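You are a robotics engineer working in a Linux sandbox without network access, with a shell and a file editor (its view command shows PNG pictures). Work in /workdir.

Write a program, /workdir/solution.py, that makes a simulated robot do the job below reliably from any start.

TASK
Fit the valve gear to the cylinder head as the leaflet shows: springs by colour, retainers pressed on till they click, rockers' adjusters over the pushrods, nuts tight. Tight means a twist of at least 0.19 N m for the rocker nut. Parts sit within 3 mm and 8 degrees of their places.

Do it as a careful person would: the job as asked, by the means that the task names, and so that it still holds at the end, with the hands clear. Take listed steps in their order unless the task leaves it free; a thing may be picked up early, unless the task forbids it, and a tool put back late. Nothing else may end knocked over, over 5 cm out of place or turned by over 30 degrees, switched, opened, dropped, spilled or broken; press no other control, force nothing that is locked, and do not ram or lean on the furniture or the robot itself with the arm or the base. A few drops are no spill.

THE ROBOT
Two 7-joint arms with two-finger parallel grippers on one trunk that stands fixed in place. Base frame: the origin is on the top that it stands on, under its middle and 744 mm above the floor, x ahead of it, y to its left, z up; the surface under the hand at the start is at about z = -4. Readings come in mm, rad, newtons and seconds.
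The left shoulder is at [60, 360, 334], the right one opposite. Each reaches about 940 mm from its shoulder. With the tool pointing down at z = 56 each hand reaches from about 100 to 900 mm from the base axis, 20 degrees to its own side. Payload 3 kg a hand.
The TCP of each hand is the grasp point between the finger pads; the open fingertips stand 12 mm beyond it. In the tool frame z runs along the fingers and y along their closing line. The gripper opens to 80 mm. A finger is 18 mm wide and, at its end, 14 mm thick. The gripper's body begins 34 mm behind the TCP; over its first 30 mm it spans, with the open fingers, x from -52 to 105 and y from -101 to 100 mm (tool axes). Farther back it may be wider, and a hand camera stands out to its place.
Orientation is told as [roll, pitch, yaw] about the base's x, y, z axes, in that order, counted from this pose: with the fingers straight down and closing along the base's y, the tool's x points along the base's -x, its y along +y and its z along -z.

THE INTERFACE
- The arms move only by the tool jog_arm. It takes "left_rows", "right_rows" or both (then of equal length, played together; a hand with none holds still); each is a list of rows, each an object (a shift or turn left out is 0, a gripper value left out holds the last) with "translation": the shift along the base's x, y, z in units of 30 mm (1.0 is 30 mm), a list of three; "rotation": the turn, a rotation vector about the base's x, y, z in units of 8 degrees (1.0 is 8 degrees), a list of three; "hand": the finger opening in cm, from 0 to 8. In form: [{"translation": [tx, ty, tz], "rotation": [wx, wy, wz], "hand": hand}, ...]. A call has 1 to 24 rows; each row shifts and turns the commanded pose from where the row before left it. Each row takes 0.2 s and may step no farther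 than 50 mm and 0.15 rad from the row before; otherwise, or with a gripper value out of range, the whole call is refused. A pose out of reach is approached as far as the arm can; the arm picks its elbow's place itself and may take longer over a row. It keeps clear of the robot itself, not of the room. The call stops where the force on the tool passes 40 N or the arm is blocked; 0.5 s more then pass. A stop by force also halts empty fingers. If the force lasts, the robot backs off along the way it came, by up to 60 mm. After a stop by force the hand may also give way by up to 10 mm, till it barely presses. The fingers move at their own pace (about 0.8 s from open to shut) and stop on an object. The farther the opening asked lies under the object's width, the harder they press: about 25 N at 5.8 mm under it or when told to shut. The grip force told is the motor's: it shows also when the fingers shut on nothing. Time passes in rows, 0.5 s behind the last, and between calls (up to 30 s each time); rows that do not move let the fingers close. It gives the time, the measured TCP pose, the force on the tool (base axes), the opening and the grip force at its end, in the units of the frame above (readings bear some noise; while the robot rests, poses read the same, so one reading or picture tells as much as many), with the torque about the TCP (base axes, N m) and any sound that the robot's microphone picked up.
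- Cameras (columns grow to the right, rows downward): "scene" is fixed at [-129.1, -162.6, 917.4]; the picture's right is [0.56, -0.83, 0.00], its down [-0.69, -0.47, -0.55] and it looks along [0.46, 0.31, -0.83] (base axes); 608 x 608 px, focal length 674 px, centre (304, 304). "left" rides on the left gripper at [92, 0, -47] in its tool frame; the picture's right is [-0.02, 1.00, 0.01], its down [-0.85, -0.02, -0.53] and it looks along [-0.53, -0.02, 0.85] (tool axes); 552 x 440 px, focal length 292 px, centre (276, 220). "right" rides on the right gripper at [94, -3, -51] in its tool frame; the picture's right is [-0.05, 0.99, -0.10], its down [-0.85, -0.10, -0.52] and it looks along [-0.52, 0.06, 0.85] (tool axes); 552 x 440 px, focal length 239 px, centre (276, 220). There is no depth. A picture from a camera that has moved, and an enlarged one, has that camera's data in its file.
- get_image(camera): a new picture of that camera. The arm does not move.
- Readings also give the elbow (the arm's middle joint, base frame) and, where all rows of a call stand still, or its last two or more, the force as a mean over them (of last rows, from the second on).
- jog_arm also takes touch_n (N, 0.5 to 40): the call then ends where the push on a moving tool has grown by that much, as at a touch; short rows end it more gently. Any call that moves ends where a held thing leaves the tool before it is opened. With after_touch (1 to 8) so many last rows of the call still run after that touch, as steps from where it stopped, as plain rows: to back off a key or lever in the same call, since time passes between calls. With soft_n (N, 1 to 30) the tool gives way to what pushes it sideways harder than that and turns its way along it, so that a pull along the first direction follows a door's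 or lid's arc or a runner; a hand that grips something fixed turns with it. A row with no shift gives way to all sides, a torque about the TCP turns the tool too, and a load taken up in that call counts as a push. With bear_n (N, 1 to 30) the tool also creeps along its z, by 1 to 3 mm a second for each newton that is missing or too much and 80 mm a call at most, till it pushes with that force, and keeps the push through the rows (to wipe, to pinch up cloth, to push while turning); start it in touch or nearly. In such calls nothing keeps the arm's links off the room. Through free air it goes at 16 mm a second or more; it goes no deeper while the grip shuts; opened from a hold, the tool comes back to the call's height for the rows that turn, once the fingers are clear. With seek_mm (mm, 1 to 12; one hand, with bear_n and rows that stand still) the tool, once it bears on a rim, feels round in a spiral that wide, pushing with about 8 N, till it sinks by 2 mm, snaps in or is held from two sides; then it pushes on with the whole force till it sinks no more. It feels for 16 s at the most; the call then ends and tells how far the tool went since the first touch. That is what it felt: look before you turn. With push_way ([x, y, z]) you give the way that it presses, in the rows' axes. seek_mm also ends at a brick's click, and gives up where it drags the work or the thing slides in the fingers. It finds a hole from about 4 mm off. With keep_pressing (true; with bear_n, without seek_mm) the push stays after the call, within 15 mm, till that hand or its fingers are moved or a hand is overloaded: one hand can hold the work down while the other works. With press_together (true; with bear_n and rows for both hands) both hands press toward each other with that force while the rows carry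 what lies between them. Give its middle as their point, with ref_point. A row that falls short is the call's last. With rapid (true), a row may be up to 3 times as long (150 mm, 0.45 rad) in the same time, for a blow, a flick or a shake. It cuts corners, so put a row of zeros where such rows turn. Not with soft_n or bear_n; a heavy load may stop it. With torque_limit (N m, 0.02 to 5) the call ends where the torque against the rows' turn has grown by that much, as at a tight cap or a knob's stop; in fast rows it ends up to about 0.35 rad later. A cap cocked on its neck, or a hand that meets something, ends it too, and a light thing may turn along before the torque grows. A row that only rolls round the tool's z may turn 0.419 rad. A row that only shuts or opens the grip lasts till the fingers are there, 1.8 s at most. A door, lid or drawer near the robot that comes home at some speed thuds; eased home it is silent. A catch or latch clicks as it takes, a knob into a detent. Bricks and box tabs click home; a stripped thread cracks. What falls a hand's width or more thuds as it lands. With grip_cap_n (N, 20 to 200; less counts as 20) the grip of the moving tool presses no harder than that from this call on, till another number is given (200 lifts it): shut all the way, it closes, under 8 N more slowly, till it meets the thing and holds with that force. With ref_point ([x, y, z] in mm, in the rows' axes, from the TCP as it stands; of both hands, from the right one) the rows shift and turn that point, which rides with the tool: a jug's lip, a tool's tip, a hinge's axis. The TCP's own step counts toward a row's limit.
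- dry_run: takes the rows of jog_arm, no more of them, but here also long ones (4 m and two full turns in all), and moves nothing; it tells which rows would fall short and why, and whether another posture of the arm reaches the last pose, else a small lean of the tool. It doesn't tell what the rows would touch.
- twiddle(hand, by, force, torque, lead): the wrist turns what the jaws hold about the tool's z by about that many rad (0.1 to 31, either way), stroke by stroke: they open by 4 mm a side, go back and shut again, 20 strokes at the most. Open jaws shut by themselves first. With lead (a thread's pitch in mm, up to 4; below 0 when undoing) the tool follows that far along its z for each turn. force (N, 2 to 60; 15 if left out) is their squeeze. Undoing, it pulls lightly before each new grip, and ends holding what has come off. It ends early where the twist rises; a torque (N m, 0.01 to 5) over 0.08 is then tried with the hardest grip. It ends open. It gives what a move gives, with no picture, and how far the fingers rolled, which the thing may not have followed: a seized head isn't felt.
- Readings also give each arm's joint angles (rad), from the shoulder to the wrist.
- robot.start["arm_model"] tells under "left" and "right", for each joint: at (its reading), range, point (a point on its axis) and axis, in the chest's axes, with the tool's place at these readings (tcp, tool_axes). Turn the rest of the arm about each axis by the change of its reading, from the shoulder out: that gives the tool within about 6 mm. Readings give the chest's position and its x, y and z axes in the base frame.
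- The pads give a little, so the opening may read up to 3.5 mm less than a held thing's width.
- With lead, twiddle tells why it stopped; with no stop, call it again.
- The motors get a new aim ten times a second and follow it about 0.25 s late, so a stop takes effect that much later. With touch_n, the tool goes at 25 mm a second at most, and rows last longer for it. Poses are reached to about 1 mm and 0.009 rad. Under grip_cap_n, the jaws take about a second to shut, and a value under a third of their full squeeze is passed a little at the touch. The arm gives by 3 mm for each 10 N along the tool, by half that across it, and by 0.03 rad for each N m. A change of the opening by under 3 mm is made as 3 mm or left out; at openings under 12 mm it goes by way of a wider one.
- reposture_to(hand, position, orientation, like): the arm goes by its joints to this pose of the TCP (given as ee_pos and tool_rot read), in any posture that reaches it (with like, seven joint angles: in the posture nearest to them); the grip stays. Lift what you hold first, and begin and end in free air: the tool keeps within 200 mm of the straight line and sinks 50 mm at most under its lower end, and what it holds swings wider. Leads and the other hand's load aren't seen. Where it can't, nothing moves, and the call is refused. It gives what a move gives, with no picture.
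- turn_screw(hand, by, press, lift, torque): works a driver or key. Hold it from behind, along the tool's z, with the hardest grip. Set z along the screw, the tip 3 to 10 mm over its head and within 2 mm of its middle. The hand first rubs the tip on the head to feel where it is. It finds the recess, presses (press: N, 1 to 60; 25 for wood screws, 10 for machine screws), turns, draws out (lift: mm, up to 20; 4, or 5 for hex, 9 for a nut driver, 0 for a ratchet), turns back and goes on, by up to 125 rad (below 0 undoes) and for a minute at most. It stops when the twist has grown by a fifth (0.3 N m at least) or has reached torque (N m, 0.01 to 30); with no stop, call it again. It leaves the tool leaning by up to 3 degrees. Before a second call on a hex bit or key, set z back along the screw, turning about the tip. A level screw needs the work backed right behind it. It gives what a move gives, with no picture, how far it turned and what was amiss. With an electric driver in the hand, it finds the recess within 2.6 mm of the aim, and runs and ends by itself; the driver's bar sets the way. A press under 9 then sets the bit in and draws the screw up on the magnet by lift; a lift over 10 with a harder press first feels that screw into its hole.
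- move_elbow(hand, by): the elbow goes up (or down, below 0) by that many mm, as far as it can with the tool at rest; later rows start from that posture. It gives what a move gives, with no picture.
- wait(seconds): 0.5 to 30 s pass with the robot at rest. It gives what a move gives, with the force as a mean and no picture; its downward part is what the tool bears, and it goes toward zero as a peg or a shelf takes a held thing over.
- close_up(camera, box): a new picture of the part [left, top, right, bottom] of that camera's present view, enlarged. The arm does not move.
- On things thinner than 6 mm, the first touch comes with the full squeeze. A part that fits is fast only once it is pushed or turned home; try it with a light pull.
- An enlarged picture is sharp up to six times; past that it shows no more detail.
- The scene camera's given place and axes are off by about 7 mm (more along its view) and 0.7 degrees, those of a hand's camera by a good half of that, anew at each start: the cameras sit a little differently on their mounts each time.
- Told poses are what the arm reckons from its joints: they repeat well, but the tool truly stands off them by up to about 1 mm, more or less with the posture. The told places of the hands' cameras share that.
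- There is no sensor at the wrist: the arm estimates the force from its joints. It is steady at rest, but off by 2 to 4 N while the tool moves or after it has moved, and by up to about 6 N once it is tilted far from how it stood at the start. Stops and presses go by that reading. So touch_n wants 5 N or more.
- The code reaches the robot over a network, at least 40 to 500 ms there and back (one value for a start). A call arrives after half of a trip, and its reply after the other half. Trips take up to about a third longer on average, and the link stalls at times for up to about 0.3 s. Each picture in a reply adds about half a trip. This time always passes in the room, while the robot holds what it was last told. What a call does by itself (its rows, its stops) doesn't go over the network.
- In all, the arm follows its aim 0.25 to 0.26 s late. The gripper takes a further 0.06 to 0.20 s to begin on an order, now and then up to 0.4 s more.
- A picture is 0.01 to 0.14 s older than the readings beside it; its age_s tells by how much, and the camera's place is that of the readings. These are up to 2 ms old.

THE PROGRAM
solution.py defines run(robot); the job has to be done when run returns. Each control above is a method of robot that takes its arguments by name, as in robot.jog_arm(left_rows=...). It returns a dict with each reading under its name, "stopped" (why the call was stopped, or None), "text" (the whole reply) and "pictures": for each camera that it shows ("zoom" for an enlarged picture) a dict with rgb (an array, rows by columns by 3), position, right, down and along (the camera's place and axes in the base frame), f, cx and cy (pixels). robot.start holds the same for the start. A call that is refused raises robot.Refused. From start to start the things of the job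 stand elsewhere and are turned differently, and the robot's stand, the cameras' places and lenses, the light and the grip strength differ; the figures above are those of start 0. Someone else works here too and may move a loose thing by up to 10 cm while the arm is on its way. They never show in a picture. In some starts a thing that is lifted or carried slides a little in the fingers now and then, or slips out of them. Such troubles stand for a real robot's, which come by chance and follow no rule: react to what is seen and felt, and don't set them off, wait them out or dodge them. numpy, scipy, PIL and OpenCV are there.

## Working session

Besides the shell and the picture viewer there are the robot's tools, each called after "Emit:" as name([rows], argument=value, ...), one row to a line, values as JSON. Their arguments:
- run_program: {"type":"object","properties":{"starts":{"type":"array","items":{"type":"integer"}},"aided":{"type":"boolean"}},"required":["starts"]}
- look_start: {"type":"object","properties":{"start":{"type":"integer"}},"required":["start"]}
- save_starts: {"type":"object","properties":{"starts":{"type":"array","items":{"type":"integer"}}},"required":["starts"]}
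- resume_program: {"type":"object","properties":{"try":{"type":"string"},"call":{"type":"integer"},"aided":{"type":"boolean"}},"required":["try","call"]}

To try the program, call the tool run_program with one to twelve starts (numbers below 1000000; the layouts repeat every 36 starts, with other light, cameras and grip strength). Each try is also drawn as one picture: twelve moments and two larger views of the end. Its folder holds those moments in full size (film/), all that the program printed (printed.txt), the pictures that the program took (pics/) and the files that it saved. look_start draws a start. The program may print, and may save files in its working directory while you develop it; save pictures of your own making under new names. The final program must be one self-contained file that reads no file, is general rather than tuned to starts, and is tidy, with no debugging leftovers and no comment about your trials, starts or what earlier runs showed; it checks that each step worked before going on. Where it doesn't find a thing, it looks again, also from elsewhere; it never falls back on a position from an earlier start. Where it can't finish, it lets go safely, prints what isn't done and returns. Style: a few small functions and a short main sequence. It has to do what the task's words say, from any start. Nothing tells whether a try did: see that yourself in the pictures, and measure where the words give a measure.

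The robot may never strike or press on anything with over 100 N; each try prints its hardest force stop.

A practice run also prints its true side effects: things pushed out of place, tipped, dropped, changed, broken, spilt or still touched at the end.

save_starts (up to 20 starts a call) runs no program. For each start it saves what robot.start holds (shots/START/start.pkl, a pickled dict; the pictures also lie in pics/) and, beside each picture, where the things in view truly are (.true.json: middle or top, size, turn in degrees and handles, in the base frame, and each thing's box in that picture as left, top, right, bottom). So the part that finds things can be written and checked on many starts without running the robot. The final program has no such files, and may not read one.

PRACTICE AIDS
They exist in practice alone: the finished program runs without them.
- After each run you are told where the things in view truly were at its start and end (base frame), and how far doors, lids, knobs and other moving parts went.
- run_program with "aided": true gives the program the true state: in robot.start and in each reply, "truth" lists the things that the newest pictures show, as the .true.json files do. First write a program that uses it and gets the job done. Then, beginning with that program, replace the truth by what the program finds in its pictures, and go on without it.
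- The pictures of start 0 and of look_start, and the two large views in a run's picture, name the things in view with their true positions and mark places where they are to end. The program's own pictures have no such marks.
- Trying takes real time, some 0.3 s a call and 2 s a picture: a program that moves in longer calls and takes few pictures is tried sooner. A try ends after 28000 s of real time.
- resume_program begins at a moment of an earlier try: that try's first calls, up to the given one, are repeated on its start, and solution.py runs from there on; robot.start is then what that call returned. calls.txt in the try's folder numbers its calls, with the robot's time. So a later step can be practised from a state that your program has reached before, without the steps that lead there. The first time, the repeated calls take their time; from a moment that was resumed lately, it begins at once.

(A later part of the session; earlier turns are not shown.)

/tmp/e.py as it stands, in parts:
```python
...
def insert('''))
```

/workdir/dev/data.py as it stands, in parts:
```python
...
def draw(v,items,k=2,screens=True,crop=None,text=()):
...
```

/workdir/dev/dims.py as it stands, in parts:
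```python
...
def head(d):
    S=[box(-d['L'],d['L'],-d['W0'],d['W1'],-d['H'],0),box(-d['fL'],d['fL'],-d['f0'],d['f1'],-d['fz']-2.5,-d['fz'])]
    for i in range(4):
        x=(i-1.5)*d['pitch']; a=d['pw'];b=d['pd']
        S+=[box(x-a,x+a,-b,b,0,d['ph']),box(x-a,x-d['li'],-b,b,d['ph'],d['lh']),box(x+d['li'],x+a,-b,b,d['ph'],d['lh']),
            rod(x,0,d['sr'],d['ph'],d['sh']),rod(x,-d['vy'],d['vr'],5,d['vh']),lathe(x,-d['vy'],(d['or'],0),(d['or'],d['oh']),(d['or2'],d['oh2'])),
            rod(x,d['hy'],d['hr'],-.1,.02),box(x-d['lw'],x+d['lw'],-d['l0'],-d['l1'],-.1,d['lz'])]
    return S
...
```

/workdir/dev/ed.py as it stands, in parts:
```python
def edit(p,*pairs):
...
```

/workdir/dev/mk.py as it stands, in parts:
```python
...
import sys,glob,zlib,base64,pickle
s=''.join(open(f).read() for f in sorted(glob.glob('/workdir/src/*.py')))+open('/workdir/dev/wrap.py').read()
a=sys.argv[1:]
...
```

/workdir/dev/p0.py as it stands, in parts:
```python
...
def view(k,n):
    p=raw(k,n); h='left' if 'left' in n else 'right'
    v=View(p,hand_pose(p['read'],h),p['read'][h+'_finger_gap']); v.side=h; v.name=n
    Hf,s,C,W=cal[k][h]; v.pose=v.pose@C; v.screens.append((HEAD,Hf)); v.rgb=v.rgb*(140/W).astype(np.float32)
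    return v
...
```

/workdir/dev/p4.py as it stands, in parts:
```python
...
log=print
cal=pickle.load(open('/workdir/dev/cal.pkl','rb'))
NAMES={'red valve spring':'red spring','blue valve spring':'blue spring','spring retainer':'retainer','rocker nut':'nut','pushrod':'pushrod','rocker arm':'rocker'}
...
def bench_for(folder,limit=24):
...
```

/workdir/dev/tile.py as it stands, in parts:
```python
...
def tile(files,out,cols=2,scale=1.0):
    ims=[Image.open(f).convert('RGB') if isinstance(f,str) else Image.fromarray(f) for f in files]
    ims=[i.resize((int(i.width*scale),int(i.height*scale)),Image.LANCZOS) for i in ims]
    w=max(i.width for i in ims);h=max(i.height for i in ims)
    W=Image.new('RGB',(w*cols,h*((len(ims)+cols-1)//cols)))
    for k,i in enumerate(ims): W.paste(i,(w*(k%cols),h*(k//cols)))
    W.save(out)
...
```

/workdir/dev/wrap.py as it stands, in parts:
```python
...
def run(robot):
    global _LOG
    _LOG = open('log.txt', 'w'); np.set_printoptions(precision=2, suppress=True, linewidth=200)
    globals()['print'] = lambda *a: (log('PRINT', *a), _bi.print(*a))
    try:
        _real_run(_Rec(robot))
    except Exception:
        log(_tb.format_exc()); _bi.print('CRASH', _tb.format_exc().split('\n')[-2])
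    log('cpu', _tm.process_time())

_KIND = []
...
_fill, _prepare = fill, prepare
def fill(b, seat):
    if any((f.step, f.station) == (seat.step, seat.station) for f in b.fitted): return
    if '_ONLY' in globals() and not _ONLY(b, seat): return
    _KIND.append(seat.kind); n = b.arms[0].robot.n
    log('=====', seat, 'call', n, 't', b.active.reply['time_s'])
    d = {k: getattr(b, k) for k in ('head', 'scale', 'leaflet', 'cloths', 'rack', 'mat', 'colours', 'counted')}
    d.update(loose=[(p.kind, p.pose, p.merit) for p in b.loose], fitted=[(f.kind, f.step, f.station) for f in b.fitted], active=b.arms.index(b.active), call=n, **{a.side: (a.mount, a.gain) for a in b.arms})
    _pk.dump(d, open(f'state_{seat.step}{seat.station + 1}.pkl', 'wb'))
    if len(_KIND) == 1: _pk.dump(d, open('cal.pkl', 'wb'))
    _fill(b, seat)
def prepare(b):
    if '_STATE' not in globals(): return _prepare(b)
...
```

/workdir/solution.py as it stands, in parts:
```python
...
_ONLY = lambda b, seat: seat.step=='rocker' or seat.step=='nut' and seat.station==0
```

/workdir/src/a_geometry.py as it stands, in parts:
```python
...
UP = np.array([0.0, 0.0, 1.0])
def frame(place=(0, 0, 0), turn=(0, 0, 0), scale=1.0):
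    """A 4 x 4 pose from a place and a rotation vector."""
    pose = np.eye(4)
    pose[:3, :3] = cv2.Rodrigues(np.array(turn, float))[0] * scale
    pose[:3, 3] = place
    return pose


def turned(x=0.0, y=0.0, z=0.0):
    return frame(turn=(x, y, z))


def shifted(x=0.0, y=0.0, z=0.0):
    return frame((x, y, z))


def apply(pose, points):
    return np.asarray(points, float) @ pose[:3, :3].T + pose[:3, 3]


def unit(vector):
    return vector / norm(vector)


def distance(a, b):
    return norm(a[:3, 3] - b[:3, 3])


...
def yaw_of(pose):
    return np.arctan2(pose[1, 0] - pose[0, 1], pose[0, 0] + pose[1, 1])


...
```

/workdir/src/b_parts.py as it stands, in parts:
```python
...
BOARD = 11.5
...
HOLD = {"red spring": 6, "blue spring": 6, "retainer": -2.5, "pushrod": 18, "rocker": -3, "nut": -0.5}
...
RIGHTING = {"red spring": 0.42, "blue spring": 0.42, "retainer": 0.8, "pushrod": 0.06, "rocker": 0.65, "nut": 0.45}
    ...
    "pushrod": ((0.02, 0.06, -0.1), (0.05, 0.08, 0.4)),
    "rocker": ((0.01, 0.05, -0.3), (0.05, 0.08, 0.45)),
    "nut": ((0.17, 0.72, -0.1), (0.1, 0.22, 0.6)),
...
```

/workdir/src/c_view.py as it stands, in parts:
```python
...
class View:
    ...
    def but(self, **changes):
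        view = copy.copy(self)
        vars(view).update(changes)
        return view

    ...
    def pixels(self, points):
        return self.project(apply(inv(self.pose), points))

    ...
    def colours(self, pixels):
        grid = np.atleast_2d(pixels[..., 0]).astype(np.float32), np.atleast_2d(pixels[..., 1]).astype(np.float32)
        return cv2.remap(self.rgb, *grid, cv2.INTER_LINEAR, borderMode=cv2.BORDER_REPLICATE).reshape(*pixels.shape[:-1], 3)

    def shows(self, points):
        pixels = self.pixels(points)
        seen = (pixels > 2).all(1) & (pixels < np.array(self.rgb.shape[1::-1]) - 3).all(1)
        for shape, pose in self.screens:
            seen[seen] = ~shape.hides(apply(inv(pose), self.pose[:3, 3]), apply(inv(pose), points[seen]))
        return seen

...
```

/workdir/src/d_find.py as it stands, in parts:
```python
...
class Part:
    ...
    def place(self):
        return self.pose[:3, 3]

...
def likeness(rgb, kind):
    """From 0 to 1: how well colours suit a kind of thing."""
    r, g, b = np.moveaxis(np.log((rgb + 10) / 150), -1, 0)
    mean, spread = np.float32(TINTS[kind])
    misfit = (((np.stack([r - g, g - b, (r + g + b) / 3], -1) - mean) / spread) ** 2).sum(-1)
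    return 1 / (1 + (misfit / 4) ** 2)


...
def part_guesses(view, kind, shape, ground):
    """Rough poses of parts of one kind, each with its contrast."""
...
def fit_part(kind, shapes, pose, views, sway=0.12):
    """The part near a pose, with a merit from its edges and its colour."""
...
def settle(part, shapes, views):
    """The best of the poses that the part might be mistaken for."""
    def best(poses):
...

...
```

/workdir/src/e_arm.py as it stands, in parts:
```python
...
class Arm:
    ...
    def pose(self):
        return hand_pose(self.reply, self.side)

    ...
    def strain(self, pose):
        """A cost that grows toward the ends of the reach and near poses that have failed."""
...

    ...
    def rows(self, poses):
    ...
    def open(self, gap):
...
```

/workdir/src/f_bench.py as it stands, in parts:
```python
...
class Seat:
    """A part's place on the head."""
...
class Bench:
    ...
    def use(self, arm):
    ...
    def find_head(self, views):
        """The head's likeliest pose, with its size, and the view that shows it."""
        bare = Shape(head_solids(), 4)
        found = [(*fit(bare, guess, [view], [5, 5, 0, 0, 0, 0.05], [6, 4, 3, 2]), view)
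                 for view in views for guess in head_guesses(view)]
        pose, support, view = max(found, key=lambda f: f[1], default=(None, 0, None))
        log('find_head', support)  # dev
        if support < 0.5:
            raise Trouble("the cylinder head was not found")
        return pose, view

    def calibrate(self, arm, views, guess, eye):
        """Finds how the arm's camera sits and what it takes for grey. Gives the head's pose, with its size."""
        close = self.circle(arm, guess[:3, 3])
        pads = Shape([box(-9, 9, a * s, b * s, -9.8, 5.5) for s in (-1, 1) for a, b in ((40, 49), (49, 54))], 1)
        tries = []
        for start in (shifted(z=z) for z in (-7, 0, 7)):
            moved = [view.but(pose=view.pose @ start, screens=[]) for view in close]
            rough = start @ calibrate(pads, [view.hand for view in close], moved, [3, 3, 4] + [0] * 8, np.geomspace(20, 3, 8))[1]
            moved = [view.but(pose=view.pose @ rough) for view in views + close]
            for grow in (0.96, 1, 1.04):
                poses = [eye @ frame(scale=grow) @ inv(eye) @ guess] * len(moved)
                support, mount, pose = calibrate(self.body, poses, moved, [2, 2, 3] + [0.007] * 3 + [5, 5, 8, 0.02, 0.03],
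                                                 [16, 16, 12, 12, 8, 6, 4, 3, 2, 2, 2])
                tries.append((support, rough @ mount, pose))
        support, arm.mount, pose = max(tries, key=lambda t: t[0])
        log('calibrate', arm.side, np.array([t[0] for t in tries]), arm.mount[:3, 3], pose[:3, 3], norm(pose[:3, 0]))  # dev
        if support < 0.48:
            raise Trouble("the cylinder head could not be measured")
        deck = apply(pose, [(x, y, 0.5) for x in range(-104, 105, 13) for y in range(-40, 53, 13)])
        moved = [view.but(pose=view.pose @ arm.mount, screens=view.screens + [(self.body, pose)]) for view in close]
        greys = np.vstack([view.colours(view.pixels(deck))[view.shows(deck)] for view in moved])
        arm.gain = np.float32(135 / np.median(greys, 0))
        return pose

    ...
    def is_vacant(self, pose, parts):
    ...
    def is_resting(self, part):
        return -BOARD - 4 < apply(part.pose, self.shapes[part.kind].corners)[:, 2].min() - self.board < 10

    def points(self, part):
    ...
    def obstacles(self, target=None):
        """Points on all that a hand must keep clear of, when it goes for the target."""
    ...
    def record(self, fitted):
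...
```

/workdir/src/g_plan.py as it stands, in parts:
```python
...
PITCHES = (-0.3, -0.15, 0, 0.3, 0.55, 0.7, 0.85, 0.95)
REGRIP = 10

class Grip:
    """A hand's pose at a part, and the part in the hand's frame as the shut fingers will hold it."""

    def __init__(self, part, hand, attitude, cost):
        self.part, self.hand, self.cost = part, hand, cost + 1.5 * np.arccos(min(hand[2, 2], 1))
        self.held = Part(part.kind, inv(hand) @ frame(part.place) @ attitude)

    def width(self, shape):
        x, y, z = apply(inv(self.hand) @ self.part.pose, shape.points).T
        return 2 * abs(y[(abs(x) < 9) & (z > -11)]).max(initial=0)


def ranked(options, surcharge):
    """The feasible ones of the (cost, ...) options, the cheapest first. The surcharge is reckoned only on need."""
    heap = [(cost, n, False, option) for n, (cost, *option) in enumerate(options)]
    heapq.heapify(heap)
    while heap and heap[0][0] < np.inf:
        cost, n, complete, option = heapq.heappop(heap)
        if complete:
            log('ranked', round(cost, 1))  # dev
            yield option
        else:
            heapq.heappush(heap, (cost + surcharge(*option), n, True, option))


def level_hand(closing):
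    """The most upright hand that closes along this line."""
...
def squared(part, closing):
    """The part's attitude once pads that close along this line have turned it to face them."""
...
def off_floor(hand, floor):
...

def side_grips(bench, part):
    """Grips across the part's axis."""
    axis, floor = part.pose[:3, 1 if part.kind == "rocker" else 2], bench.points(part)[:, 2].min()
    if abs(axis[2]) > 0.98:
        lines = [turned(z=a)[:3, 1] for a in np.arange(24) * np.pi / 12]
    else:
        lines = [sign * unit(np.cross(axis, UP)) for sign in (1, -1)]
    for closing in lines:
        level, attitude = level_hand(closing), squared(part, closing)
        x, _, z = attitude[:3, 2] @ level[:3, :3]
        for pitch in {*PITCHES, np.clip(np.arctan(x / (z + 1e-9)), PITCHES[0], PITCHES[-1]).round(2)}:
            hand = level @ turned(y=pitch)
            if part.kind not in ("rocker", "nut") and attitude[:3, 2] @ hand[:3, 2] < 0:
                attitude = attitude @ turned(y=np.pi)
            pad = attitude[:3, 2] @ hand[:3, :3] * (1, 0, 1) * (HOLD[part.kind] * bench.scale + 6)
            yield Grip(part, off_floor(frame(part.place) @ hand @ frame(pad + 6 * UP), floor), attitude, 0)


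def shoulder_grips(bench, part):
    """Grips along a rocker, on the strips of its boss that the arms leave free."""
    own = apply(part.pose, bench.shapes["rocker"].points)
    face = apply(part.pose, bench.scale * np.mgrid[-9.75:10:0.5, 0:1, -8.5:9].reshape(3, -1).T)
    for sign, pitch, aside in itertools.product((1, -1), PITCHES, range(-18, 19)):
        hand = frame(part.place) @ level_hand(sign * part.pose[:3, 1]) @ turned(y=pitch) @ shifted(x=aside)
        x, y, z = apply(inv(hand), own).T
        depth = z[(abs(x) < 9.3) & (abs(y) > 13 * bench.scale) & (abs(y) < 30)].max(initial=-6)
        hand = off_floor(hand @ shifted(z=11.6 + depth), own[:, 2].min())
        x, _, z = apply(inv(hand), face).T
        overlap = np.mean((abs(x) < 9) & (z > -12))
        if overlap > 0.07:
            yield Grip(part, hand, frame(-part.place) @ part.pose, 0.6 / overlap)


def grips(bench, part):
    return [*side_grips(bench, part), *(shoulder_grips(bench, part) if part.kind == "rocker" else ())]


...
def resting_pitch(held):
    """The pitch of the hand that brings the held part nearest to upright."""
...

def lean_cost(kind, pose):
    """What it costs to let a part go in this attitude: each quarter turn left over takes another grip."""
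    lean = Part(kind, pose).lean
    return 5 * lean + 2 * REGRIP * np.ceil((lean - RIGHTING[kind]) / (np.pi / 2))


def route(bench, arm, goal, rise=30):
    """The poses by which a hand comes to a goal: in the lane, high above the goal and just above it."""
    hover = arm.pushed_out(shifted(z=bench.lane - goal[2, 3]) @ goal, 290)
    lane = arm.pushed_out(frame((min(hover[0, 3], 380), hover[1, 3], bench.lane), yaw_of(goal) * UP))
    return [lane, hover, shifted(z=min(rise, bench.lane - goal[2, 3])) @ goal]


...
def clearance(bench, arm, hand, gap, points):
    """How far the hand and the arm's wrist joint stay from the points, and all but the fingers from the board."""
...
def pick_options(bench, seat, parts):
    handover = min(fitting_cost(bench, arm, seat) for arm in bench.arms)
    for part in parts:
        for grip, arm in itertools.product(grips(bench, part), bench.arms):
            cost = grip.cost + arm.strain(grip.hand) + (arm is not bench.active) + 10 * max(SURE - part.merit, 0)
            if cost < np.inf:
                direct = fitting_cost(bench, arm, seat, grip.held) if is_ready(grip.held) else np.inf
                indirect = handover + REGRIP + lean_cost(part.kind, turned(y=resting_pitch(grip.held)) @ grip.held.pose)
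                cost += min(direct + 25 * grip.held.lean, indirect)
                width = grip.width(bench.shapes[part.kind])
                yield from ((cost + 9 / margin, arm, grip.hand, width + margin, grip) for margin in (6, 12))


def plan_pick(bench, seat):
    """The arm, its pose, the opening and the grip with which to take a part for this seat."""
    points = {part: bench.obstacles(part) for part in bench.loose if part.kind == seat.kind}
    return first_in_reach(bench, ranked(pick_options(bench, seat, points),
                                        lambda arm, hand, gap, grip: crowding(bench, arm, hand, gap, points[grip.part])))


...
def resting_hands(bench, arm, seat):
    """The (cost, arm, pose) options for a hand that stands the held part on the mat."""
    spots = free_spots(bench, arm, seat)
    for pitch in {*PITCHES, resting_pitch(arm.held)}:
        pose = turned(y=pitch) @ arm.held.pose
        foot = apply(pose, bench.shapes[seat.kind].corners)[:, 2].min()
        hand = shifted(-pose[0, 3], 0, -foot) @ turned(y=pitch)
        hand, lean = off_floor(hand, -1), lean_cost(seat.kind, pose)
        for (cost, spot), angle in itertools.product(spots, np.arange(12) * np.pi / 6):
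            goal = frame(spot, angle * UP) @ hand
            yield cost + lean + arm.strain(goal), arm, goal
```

```bash
cd /workdir && cat dev/ed.py && python3 - <<'E'
import sys; sys.path.insert(0,'dev')
from ed import edit
edit('src/g_plan.py',
(('class Grip:','def ranked'),'''class Grip:
    """A hand's pose at a part, and the part in the hand's frame as the shut fingers will hold it."""

    def __init__(self, part, hand, attitude, width, cost):
        self.part, self.hand, self.width, self.cost = part, hand, width, cost + 1.5 * np.arccos(min(hand[2, 2], 1))
        self.held = Part(part.kind, inv(hand) @ frame(part.place) @ attitude)


'''),
(('def side_grips','def grips'),'''def side_grips(bench, part):
    """Grips across the part's axis."""
    axis, own = part.pose[:3, 1 if part.kind == "rocker" else 2], bench.points(part)
    if abs(axis[2]) > 0.98:
        lines = [turned(z=a)[:3, 1] for a in np.arange(24) * np.pi / 12]
    else:
        lines = [sign * unit(np.cross(axis, UP)) for sign in (1, -1)]
    for closing in lines:
        level, attitude = level_hand(closing), squared(part, closing)
        x, _, z = attitude[:3, 2] @ level[:3, :3]
        for pitch in {*PITCHES, np.clip(np.arctan(x / (z + 1e-9)), PITCHES[0], PITCHES[-1]).round(2)}:
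            hand = level @ turned(y=pitch)
            if part.kind not in ("rocker", "nut") and attitude[:3, 2] @ hand[:3, 2] < 0:
                attitude = attitude @ turned(y=np.pi)
            pad = attitude[:3, 2] @ hand[:3, :3] * (1, 0, 1) * (HOLD[part.kind] * bench.scale + 6)
            hand = off_floor(frame(part.place) @ hand @ frame(pad + 6 * UP), own[:, 2].min())
            x, y, z = apply(inv(hand), own).T
            yield Grip(part, hand, attitude, 2 * abs(y[(abs(x) < 13) & (z > -12)]).max(initial=0), 0)


def shoulder_grips(bench, part):
    """Grips along a rocker, on the strips of its boss that the arms leave free."""
    own = apply(part.pose, bench.shapes["rocker"].points)
    face = apply(part.pose, bench.scale * np.mgrid[-9.75:10:0.5, 0:1, -8.5:9].reshape(3, -1).T)
    for sign, pitch, aside in itertools.product((1, -1), PITCHES, np.arange(-17.5, 18, 0.7)):
        hand = frame(part.place) @ level_hand(sign * part.pose[:3, 1]) @ turned(y=pitch) @ shifted(x=aside)
        x, y, z = apply(inv(hand), own).T
        depth = z[(abs(x) < 9.2) & (abs(y) > 13 * bench.scale)].max(initial=-6)
        hand = off_floor(hand @ shifted(z=10.8 + depth), own[:, 2].min())
        x, _, z = apply(inv(hand), face).T
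        overlap = np.mean((abs(x) < 9) & (z > -11.3))
        if overlap > 0.06:
            yield Grip(part, hand, frame(-part.place) @ part.pose, 24 * bench.scale, 0.8 / overlap)


'''),
(('def lean_cost','def route'),'''def release(bench, held, pitch):
    """The cost of letting a part go at this pitch, and the hand's pose from the spot. A quarter turn left costs two grips."""
    part = Part(held.kind, turned(y=pitch) @ held.pose)
    hand = shifted(-part.place[0], 0, -apply(part.pose, bench.shapes[held.kind].corners)[:, 2].min()) @ turned(y=pitch)
    fall, on_end = distance(hand, off_floor(hand, -1)), abs(part.pose[2, 1]) * (held.kind == "rocker")
    turns = np.ceil((part.lean - RIGHTING[held.kind]) / (np.pi / 2))
    return 5 * part.lean + 2 * REGRIP * turns + 30 * on_end + 0.5 * fall ** 2, off_floor(hand, -1)


'''),
('''                indirect = handover + REGRIP + lean_cost(part.kind, turned(y=resting_pitch(grip.held)) @ grip.held.pose)
                cost += min(direct + 25 * grip.held.lean, indirect)
                width = grip.width(bench.shapes[part.kind])
                yield from ((cost + 9 / margin, arm, grip.hand, width + margin, grip) for margin in (6, 12))
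''','''                pitches = resting_pitch(grip.held), np.arcsin(-grip.hand[2, 0])
                indirect = handover + REGRIP + min(release(bench, grip.held, pitch)[0] for pitch in pitches)
                cost += min(direct + 25 * grip.held.lean, indirect)
                yield from ((cost + 9 / margin, arm, grip.hand, grip.width + margin, grip) for margin in (6, 12))
'''),
('''        pose = turned(y=pitch) @ arm.held.pose
        foot = apply(pose, bench.shapes[seat.kind].corners)[:, 2].min()
        hand = shifted(-pose[0, 3], 0, -foot) @ turned(y=pitch)
        hand, lean = off_floor(hand, -1), lean_cost(seat.kind, pose)
''','''        risk, hand = release(bench, arm.held, pitch)
'''),
('yield cost + lean + arm.strain','yield cost + risk + arm.strain'))
edit('src/f_bench.py',('return -BOARD - 4 <','return -BOARD - 10 <'))
E
python3 dev/mk.py; sed -i 's/b,V,T=bench_for(f,0); d=pickle.load(open(f.runs\/{f}\/stock.pkl.,.rb.))/b,V,T=bench_for(f,0); d=pickle.load(open(f"runs\/{f}\/"+("stock.pkl" if os.path.exists(f"runs\/{f}\/stock.pkl") else "cal.pkl"),"rb"))/' dev/g1.py; export OMP_NUM_THREADS=1 OPENBLAS_NUM_THREADS=1; (python3 dev/g1.py 027_start{1,2,7} > /tmp/a.txt & python3 dev/g1.py 027_start{10,27} > /tmp/b.txt; wait; cat /tmp/a.txt /tmp/b.txt | sed 's/  */ /g' | cut -c1-200)
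```

```text
def edit(p,*pairs):
    p='/workdir/src/'+p; s=open(p).read()
    for a,b in pairs:
        if isinstance(a,tuple):
            i=s.index(a[0]); j=s.index(a[1],i) if a[1] else len(s); s=s[:i]+b+s[j:]
        else:
            assert a in s,a
            s=s.replace(a,b)
    open(p,'w').write(s)
== 027_start1 [297.44 130.59 52.11] -1.61 15334
red spring 1 r [368. 332. 22.] lean 0.00 tilt 0.00 gap 37 held [ 0. 0. -18.2] 0.00 FIT yaw 1.57 [8. 3.3] 0.4
retainer 2 l [275. 369. 10.] lean 0.00 tilt 0.15 gap 38 held [ -0.6 0. -10.3] 0.15 FIT yaw 1.83 [14.4 5. ] 0.6
retainer 3 l [261. 404. 10.] lean 0.00 tilt 0.15 gap 38 held [ -0.6 0. -10.3] 0.15 FIT yaw 1.57 [9.3 3.7] 0.3
retainer 4 l [172. 431. -1.] lean 0.00 tilt 0.55 gap 38 held [ 3.6 0. -11.9] 0.55 REST [ 414. -158. 10.] 0.0 [16. 3.8] 0.9
rocker 2 r [175. 110. 1.] lean 0.05 tilt 0.04 gap 79 held [16. 0. -5.6] 0.02 REST [ 414. -182. 14.] 0.0 [17.7 3.2] 1.5
rocker 3 l [ 169. -193. 7.] lean 0.58 tilt 0.70 gap 83 held [16. 0. -5.6] 0.12 REST [ 390. -158. 14.] 0.0 [22. 3.7] 2.1
rocker 4 TROUBLE no free way was found [] [(array([406.93, 149.88, 14.07]), np.float64(0.017934147559170516))]
== 027_start2 [285.36 133.1 57.6 ] -1.58 13078
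retainer 2 l [192. 529. 14.] lean 0.00 tilt 0.15 gap 38 held [ -0.7 0. -10.3] 0.15 FIT yaw -1.31 [10.6 6.7] 0.3
retainer 3 l [211. 391. 15.] lean 0.00 tilt 0.70 gap 38 held [ 4.8 0. -11.7] 0.70 REST [ 342. -182. 15.] 0.0 [14.4 5. ] 1.4
retainer 4 l [180. 446. 14.] lean 0.00 tilt 0.70 gap 38 held [ 4.8 -0. -11.7] 0.70 REST [ 342. -182. 15.] 0.0 [14.5 5. ] 1.2
rocker 1 l [ 198. -244. 19.] lean 0.04 tilt 0.00 gap 33 held [-0. 0. -8.9] 0.00 FIT yaw 1.57 [6.6 9.9] 0.9
rocker 4 l [155. -38. 10.] lean 1.53 tilt 0.15 gap 81 held [ -1. -0. -18.5] 1.38 REST [ 390. -158. 24.] 0.53 [20.8 7.1] 1.7
nut 4 r [ 287. -269. 11.] lean 1.52 tilt 0.15 gap 38 held [ 5.4 0. -7.1] 1.37 REST [ 366. -134. 22.] 0.42 [27.7 9.5] 1.2
== 027_start7 [326.14 217.35 52.05] -1.64 12761
red spring 1 l [385. 463. 26.] lean 0.00 tilt 0.00 gap 34 held [ 0. 0. -17.6] 0.00 FIT yaw 1.57 [13.8 13.7] 0.8
retainer 1 l [285. 479. 13.] lean 0.00 tilt 0.30 gap 35 held [ 1.7 0. -11.6] 0.30 REST [438. -8. 14.] 0.0 [14.1 3.5] 1.3
retainer 2 l [302. 364. 12.] lean 0.00 tilt 0.00 gap 35 held [ 0. 0. -9.7] 0.00 FIT yaw 1.57 [8.4 5.8] 0.4
retainer 3 l [150. 524. 1.] lean 0.00 tilt 0.30 gap 35 held [ 1.7 0. -11.6] 0.30 REST [438. -8. 14.] 0.0 [14. 3.5] 1.2
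retainer 4 l [221. 397. 13.] lean 0.00 tilt 0.70 gap 35 held [ 5.1 0. -12. ] 0.70 REST [288. 538. 14.] 0.0 [14.7 3.9] 1.0
rocker 2 l [200. 67. 4.] lean 0.03 tilt 0.02 gap 25 held [ 0. 0. -9.2] 0.00 FIT yaw -1.57 [14.8 8.4] 0.8
rocker 3 l [214. -86. 8.] lean 0.49 tilt 0.17 gap 34 held [-16. -0. -5.6] 0.33 REST [438. -86. 24.] 0.0 [20.2 3.3] 1.5
rocker 4 TROUBLE no free way was found [] [(array([471.06, 158.04, 17.47]), np.float64(0.13018387826179392))]
== 027_start10 [262.61 85.49 56.55] -1.54 13569
blue spring 3 l [291. 384. 27.] lean 0.00 tilt 0.00 gap 37 held [ -0. 0. -18.3] 0.00 FIT yaw 1.57 [16.5 3.3] 0.5
red spring 4 r [277. 254. 26.] lean 0.00 tilt 0.00 gap 31 held [ 0. 0. -18.3] 0.00 FIT yaw 1.83 [8.1 3. ] 0.4
retainer 3 l [174. 390. 14.] lean 0.00 tilt 0.70 gap 38 held [ 4.7 0. -11.6] 0.70 REST [390. -62. 18.] 0.4 [16.8 6.8] 1.5
retainer 4 l [122. 485. 9.] lean 1.49 tilt 0.70 gap 38 held [-2.4 0. -8.4] 0.79 REST [ 390. -260. 19.] 0.49 [21.6 8.7] 1.4
rocker 4 r [150. -4. 10.] lean 1.53 tilt 0.35 gap 79 held [ 13. 0. -15.8] 1.23 REST [ 390. -212. 22.] 0.93 [24.3 28.3] 1.9
rocker 4 l [ 390. -212. 19.] lean 1.57 tilt 0.15 gap 37 held [-14. 0. -5.6] 1.42 REST [ 366. -212. 31.] 0.57 [19.4 9.5] 1.4
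nut 4 l [ 228. -305. 9.] lean 1.56 tilt 0.30 gap 38 held [ 5.2 -0. -7.7] 1.26 REST [ 234. -212. 20.] 0.41 [30.5 6.3] 2.6
== 027_start27 [307.13 -80.33 56.81] -1.48 13581
blue spring 3 r [339. 185. 24.] lean 0.00 tilt 0.55 gap 32 held [ 6.5 0. -16.6] 0.55 REST [ 414. -308. 26.] 0.0 [21.5 3.5] 1.3
rocker 2 r [ 211. -375. 8.] lean 1.53 tilt 0.72 gap 90 held [ 10. -0. -16.6] 0.83 REST [ 468. -386. 21.] 0.53 [21.6 6.4] 1.9
rocker 3 r [ 420. -148. 16.] lean 0.06 tilt 0.05 gap 85 held [16. 0. -5.6] 0.02 REST [ 468. -386. 17.] 0.0 [24.3 3.6] 1.9
rocker 4 TROUBLE no free way was found [] []Traceback (most recent call last):
  File "<stdin>", line 3, in <module>
  File "/workdir/dev/ed.py", line 2, in edit
    p='/workdir/src/'+p; s=open(p).read()
                           ~~~~^^^
FileNotFoundError: [Errno 2] No such file or directory: '/workdir/src/src/g_plan.py'
```

```bash
cd /workdir && sed -i "s#p='/workdir/src/'+p;#p='/workdir/src/'+p.split('/')[-1];#" dev/ed.py && cat > /tmp/e.py <<'E'
import sys; sys.path.insert(0,'/workdir/dev')
from ed import edit
edit('g_plan.py',
(('class Grip:','def ranked'),'''class Grip:
    """A hand's pose at a part, and the part in the hand's frame as the shut fingers will hold it."""

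    def __init__(self, part, hand, attitude, width, cost):
        self.part, self.hand, self.width, self.cost = part, hand, width, cost + 1.5 * np.arccos(min(hand[2, 2], 1))
        self.held = Part(part.kind, inv(hand) @ frame(part.place) @ attitude)


'''),
('''    axis, floor = part.pose[:3, 1 if part.kind == "rocker" else 2], bench.points(part)[:, 2].min()
''','''    axis, own = part.pose[:3, 1 if part.kind == "rocker" else 2], bench.points(part)
'''),
(('            yield Grip(part, off_floor(frame','def grips'),'''            hand = off_floor(frame(part.place) @ hand @ frame(pad + 6 * UP), own[:, 2].min())
            x, y, z = apply(inv(hand), own).T
            yield Grip(part, hand, attitude, 2 * abs(y[(abs(x) < 13.5) & (z > -12)]).max(initial=0), 0)


def shoulder_grips(bench, part):
    """Grips along a rocker, on the strips of its boss that the arms leave free."""
    own = apply(part.pose, bench.shapes["rocker"].points)
    face = apply(part.pose, bench.scale * np.mgrid[-9.75:10:0.5, 0:1, -8.5:9].reshape(3, -1).T)
    for sign, pitch, aside in itertools.product((1, -1), PITCHES, np.arange(-17.5, 18, 0.7)):
        hand = frame(part.place) @ level_hand(sign * part.pose[:3, 1]) @ turned(y=pitch) @ shifted(x=aside)
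        x, y, z = apply(inv(hand), own).T
        depth = z[(abs(x) < 9.2) & (abs(y) > 13 * bench.scale)].max(initial=-6)
        hand = off_floor(hand @ shifted(z=10.8 + depth), own[:, 2].min())
        x, _, z = apply(inv(hand), face).T
        overlap = np.mean((abs(x) < 9) & (z > -11.3))
        if overlap > 0.06:
            yield Grip(part, hand, frame(-part.place) @ part.pose, 24 * bench.scale, 0.8 / overlap)


'''),
(('def lean_cost','def route'),'''def release(bench, held, pitch):
    """The cost of letting a part go at this pitch, and the hand's pose from the spot. A quarter turn left costs two grips."""
    part = Part(held.kind, turned(y=pitch) @ held.pose)
    hand = shifted(-part.place[0], 0, -apply(part.pose, bench.shapes[held.kind].corners)[:, 2].min()) @ turned(y=pitch)
    fall, on_end = distance(hand, off_floor(hand, -1)), abs(part.pose[2, 1]) * (held.kind == "rocker")
    turns = np.ceil((part.lean - RIGHTING[held.kind]) / (np.pi / 2))
    return 5 * part.lean + 2 * REGRIP * turns + 30 * on_end + 0.5 * fall ** 2, off_floor(hand, -1)


'''),
(('                indirect = handover','def plan_pick'),'''                pitches = resting_pitch(grip.held), np.arcsin(-grip.hand[2, 0])
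                indirect = handover + REGRIP + min(release(bench, grip.held, pitch)[0] for pitch in pitches)
                cost += min(direct + 25 * grip.held.lean, indirect)
                yield from ((cost + 9 / margin, arm, grip.hand, grip.width + margin, grip) for margin in (6, 12))


'''),
(('        pose = turned(y=pitch) @ arm.held.pose','        for (cost, spot), angle'),'''        risk, hand = release(bench, arm.held, pitch)
'''),
('yield cost + lean + arm.strain','yield cost + risk + arm.strain'))
edit('f_bench.py',('return -BOARD - 4 <','return -BOARD - 10 <'))
E
python3 /tmp/e.py; python3 dev/mk.py; export OMP_NUM_THREADS=1 OPENBLAS_NUM_THREADS=1; (python3 dev/g1.py 027_start{1,2,7} > /tmp/a.txt & python3 dev/g1.py 027_start{10,27} > /tmp/b.txt; wait; cat /tmp/a.txt /tmp/b.txt | grep "^==\|^rocker\|TROUB" | sed 's/  */ /g' | cut -c1-200)
```

```text
== 027_start1 [297.44 130.59 52.11] -1.61 15334
rocker 2 r [175. 110. 1.] lean 0.05 tilt 0.55 gap 37 held [ -9.8 0.5 -15.2] 0.53 REST [ 413. -182. 14.] 0.0 [19.8 3.2] 2.0
rocker 3 l [ 169. -193. 7.] lean 0.58 tilt 0.55 gap 37 held [-12.3 0.4 -12.2] 0.03 REST [ 390. -158. 14.] 0.0 [21.5 3.7] 1.9
rocker 4 TROUBLE no free way was found [] [(array([406.93, 149.88, 14.07]), np.float64(0.017934147559170516))]
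== 027_start2 [285.36 133.1 57.6 ] -1.58 13078
rocker 1 l [ 198. -244. 19.] lean 0.04 tilt 0.00 gap 33 held [-0. 0. -8.9] 0.00 FIT yaw 1.57 [6.6 9.9] 1.1
rocker 4 l [155. -38. 10.] lean 1.53 tilt 0.01 gap 37 held [ 0. 0. -18.1] 1.53 REST [ 390. -158. 24.] 0.58 [22.6 8.5] 1.5
== 027_start7 [326.14 217.35 52.05] -1.64 12761
rocker 2 l [200. 67. 4.] lean 0.03 tilt 0.02 gap 25 held [ 0. 0. -9.2] 0.00 FIT yaw -1.57 [14.8 8.4] 0.9
rocker 3 l [214. -86. 8.] lean 0.49 tilt 0.56 gap 34 held [ -9.5 -0.9 -13.3] 1.03 REST [437. -86. 21.] 0.33 [22.8 5.7] 2.4
rocker 4 l [471. 158. 17.] lean 0.13 tilt 0.03 gap 34 held [-15.4 -0. -11.8] 0.13 REST [438. -86. 18.] 0.0 [28.1 3.3] 1.1
== 027_start10 [262.61 85.49 56.55] -1.54 13569
rocker 4 r [150. -4. 10.] lean 1.53 tilt 0.35 gap 37 held [ 12.6 0. -15.8] 1.23 REST [ 390. -212. 22.] 0.93 [27.5 28.3] 1.9
rocker 4 l [ 390. -212. 19.] lean 1.57 tilt 0.00 gap 37 held [ 0. 0. -18.1] 1.57 REST [ 366. -212. 22.] 0.62 [21.4 8.7] 1.1
== 027_start27 [307.13 -80.33 56.81] -1.48 13581
rocker 2 r [ 211. -375. 8.] lean 1.53 tilt 0.72 gap 38 held [ 7.7 -0. -19.9] 0.83 REST [ 468. -386. 21.] 0.53 [28.8 6.3] 1.7
rocker 3 r [ 420. -148. 16.] lean 0.06 tilt 0.05 gap 38 held [16.8 -0. -4.8] 0.02 REST [ 468. -386. 17.] 0.0 [33.2 3.6] 1.4
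rocker 4 TROUBLE no free way was found [] []
```

```bash
cd /workdir && export OMP_NUM_THREADS=1 OPENBLAS_NUM_THREADS=1 && cat > dev/t2.py <<'E'
from p4 import *
import matplotlib; matplotlib.use('Agg'); import matplotlib.pyplot as plt
E
python3 -c "import matplotlib" 2>&1; cat > dev/t2.py <<'E'
from p4 import *
f=sys.argv[1]; at=[float(a) for a in sys.argv[2:4]]
b,V,T=bench_for(f,16); d=pickle.load(open(f'runs/{f}/cal.pkl','rb')); vars(b).update(d); b.loose=[Part(*p) for p in d['loose']]; b.active=b.arms[0]
p=min(b.loose,key=lambda p:norm(p.place[:2]-at)); print(p.kind,p.place,p.pose[:3,1],b.board,b.head[:3,3])
L=b.leaflet[abs(b.leaflet[:,1]-p.place[1])<100]; print([(int(z),int(L[abs(L[:,2]-z)<1][:,0].min())) for z in np.unique(L[:,2])[::3]])
for full in (0,1):
    b.record([Seat('red spring' if s=='spring' else s,s,k) for s in ('spring','retainer','pushrod') for k in range(4)]*full)
    H=apply(b.head,b.body.points); O=b.obstacles(p); rows=[]
    for g in grips(b,p):
        for a in b.arms:
            if a.strain(g.hand)<np.inf: rows.append((clearance(b,a,g.hand,g.width+6,O),clearance(b,a,g.hand,g.width+6,H),clearance(b,a,g.hand,g.width+6,b.leaflet),g.cost,a.strain(g.hand),yaw_of(g.hand),*g.hand[:3,2],*g.held.place))
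    rows.sort(reverse=True); print(np.array(rows[:5]))
vs=sorted(V,key=lambda v:distance(v.pose,p.pose))[:2]
tile([draw(v,[(b.shapes[p.kind],p.pose)],1) for v in vs],'view/t.png',2)
E
python3 dev/t2.py 027_start1 407 150;  grep -A22 "^stock" runs/027_start27/log.txt | grep rocker | head -4
```

```text
Traceback (most recent call last):
  File "<string>", line 1, in <module>
    import matplotlib
ModuleNotFoundError: No module named 'matplotlib'
rocker [406.93 149.88  14.07] [0.07 1.   0.02] 4.873954759131216 [297.44 130.59  52.11]
[(3, 470), (33, 490), (63, 500), (93, 520), (123, 530), (153, 550), (183, 570), (213, 580), (243, 600), (273, 610)]
[[  4.15  15.45   4.15   8.8    0.98  -0.07   0.29  -0.04   0.96 -14.68  -0.12 -11.66]
 [  4.15  15.45   4.15   8.8    0.61  -0.07   0.29  -0.04   0.96 -14.68  -0.12 -11.66]
 [  3.83  16.12   3.83  11.32   0.98  -0.07   0.29  -0.04   0.96 -15.32  -0.13 -11.86]
 [  3.83  16.12   3.83  11.32   0.61  -0.07   0.29  -0.04   0.96 -15.32  -0.13 -11.86]
 [  0.    28.52   0.    12.23   0.87   3.07   0.15  -0.03   0.99  16.1   -0.   -11.92]]
[[  0.    28.52   0.    12.23   0.87   3.07   0.15  -0.03   0.99  16.1   -0.   -11.92]
 [  0.    28.52   0.    12.23   0.78   3.07   0.15  -0.03   0.99  16.1   -0.   -11.92]
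 [  0.    25.74   0.    12.48   0.87   3.07   0.15  -0.03   0.99  16.94   0.06  -8.52]
 [  0.    25.74   0.    12.48   0.78   3.07   0.15  -0.03   0.99  16.94   0.06  -8.52]
 [  0.    25.35   0.     9.23   0.87   3.07   0.15  -0.03   0.99  16.25   0.06  -8.42]]
   rocker [ 419.57 -148.38   15.8 ] lean 0.06 merit 0.77 
   rocker [ 210.89 -375.4     8.42] lean 1.53 merit 0.70 
   rocker [ 513.33 -376.57   11.59] lean 0.35 merit 0.65 
===== rocker 1 call 60 t 111.5
```

View /workdir/view/t.png

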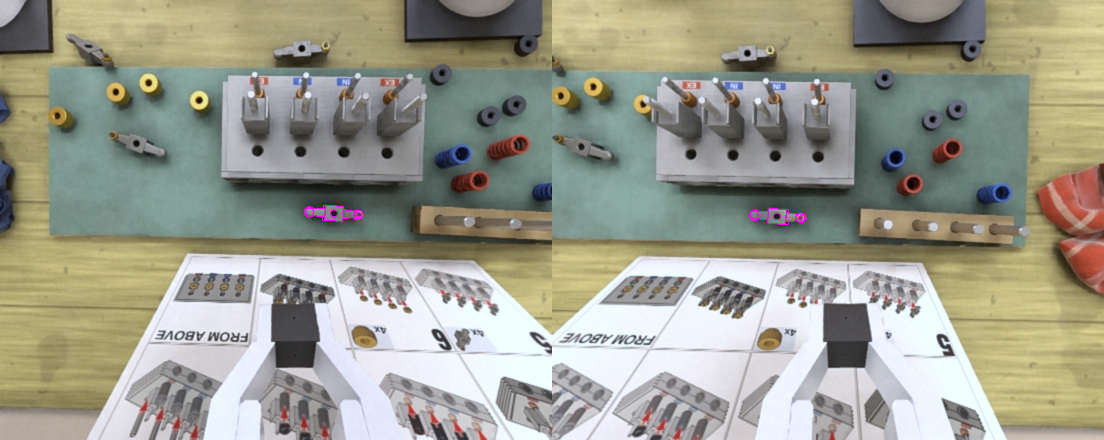

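```bash
cd /workdir && export OMP_NUM_THREADS=1 OPENBLAS_NUM_THREADS=1 && cat > dev/t1.py <<'E'
from p4 import *
f,kind=sys.argv[1:3]; at=[float(a) for a in sys.argv[3:5]]
b,V,T=bench_for(f,16); d=pickle.load(open(f'runs/{f}/cal.pkl','rb')); b.leaflet=d['leaflet']
print([(t['centre'],t['yaw'],t['tilt']) for t in T if NAMES.get(t['name'])==kind and norm(np.subtract(t['centre'][:2],at))<25][:1], b.board, b.scale)
sh=b.shapes[kind]
G=[(c,p,v.n) for v in V for c,p in part_guesses(v,kind,sh,b.board-3)]
G.sort(key=lambda g:-g[0]); best=Part(kind,frame((*at,b.board+5)),0,sorted(V,key=lambda v:norm(v.pose[:2,3]-at))[:4]); k=0
for i,(c,p,n) in enumerate(G):
    if norm(p[:2,3]-at)<25 and k<6:
        k+=1; q=max((fit_part(kind, b.shapes, shifted(z=z) @ p, V) for z in (-8, 3)), key=lambda p: p.merit)
        s=settle(q,b.shapes,q.views); best=max(best,s,key=lambda p:p.merit)
        print(i,len(G),round(c,2),p[:3,3],n,round(q.merit,2),s.place,round(s.lean,2),round(s.merit,2),b.is_resting(s),b.is_vacant(s.pose,[]))
tile([draw(v,[(sh,best.pose)],4,crop=14) for v in best.views],'view/t.png',4)
E
python3 dev/t1.py 027_start27 rocker 175 -52
```

```text
[([175.0, -52.0, 8.0], -159.0, 0)] 7.33198770938953 1.0755689567167805
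```

View /workdir/view/t.png

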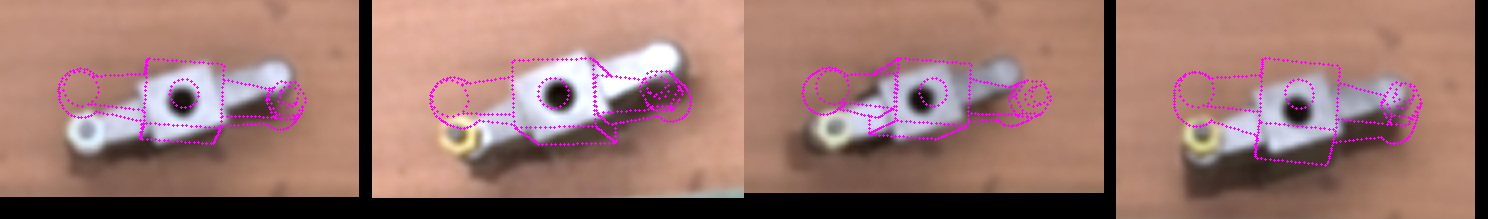

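```bash
cd /workdir && export OMP_NUM_THREADS=1 OPENBLAS_NUM_THREADS=1 && cat > dev/t3.py <<'E'
from p4 import *
b,V,T=bench_for('027_start27',16)
P=apply(frame((175,-52,8-2.6),np.radians(-159)*UP),np.array([(x,y,9.5) for x in (-8,8) for y in range(-10,11,2)]))
for v in V:
    if v.shows(P).all():
        r,g,bb=np.log((np.median(v.colours(v.pixels(P)),0)+10)/150); print(v.pose[:3,3].round(),np.array([r-g,g-bb,(r+g+bb)/3]), likeness(v.colours(v.pixels(P)),'rocker').mean().round(2))
print([a.gain for a in b.arms])
tile([np.uint8(np.clip(v.rgb,0,255)) for v in (V[7],V[15],V[12])],'view/t.png',3,0.8)
E
python3 dev/t3.py
```

```text
[285. 228. 352.] [-0.02 -0.07  0.37] 0.43
[406. 229. 352.] [-0.01 -0.07  0.41] 0.36
[405.  78. 352.] [-0.03 -0.08  0.56] 0.26
[285.  78. 351.] [-0.01 -0.08  0.48] 0.31
[ 403. -380.  352.] [ 0.01 -0.05  0.19] 0.57
[ 284. -379.  352.] [ 0.01 -0.06  0.15] 0.61
[ 284. -230.  353.] [-0.   -0.08  0.29] 0.45
[ 404. -229.  353.] [ 0.01 -0.07  0.23] 0.48
[403. -79. 352.] [ 0.   -0.07  0.31] 0.44
[283. -79. 352.] [-0.02 -0.09  0.46] 0.3
[array([1.05, 1.22, 1.47], dtype=float32), array([0.89, 0.98, 1.08], dtype=float32)]
```

View /workdir/view/t.png

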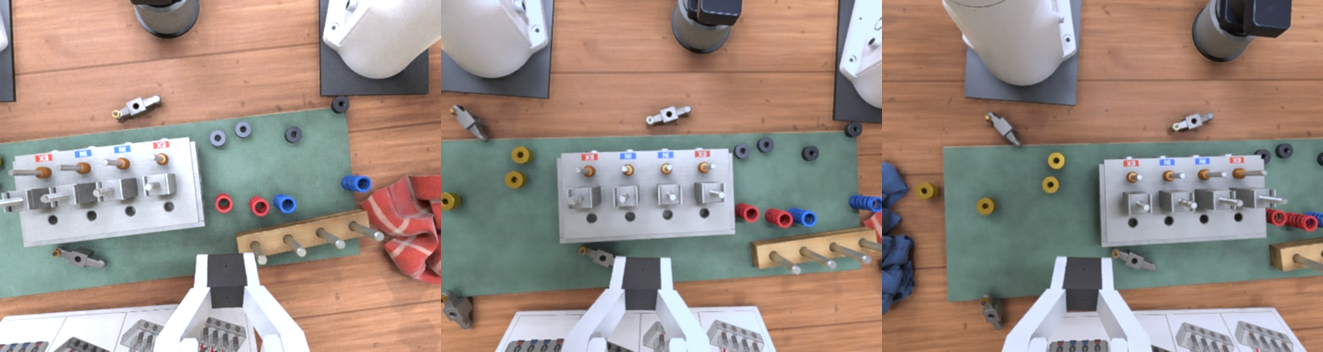

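```bash
cd /workdir && cat > /tmp/e.py <<'E'
import sys; sys.path.insert(0,'/workdir/dev')
from ed import edit
edit('f_bench.py',
(('        moved = [view.but(pose=view.pose @ arm.mount, screens','        return pose\n\n    def measure'),'''        moved = [view.but(pose=view.pose @ arm.mount, screens=view.screens + [(self.body, pose)]) for view in views + close]
        greys = [view.colours(view.pixels(deck))[view.shows(deck)] for view in moved]
        arm.gain = np.float32(138 / np.mean([np.median(grey, 0) for grey in greys if len(grey) > 20], 0))
'''))
edit('b_parts.py',('"rocker": ((0.01, 0.05, -0.3), (0.05, 0.08, 0.45))','"rocker": ((0.01, 0.04, -0.22), (0.05, 0.08, 0.52))'))
E
python3 /tmp/e.py; cat >> dev/wrap.py <<'E'
_stand_clear = stand_clear
def stand_clear(b):
    _stand_clear(b)
    r = b.arms[0].robot; c = r.start['pictures'].get('scene') or r.get_image(camera='scene')['pictures']['scene']
    for name, P in (('leaflet', b.leaflet[b.leaflet[:, 2] < 240]), ('end', apply(b.head, b.body.corners))):
        if (name == 'end') == bool(b.fitted) and len(P):
            q = (P - c['position']) @ np.c_[c['right'], c['down'], c['along']]; px = np.clip(q[:, :2] / q[:, 2:] * c['f'] + (c['cx'], c['cy']), 0, 607)
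            cv2.imwrite(name + '.png', r.close_up(camera='scene', box=[*px.min(0).astype(int).tolist(), *px.max(0).astype(int).tolist()])['pictures']['zoom']['rgb'][..., ::-1])
E
python3 - <<'E'
s=open('/workdir/dev/wrap.py').read()
s=s.replace("""    if '_ONLY' in globals() and not _ONLY(b, seat): return
    _KIND.append(seat.kind); n = b.arms[0].robot.n
""","""    skip = '_ONLY' in globals() and not _ONLY(b, seat)
    if skip and _KIND: return
    _KIND.append(seat.kind); n = b.arms[0].robot.n
""").replace("    _fill(b, seat)\n","    if not skip: _fill(b, seat)\n")
s=s.replace("globals()['print'] = lambda *a: (log('PRINT', *a), _bi.print(*a))","globals()['print'] = lambda *a: (log('PRINT', *a), a[0].startswith('Stopped') and _bi.print(a[0]) if isinstance(a[0], str) else 0)")
open('/workdir/dev/wrap.py','w').write(s)
E
python3 dev/mk.py - - False
```

```text
(no output)
```

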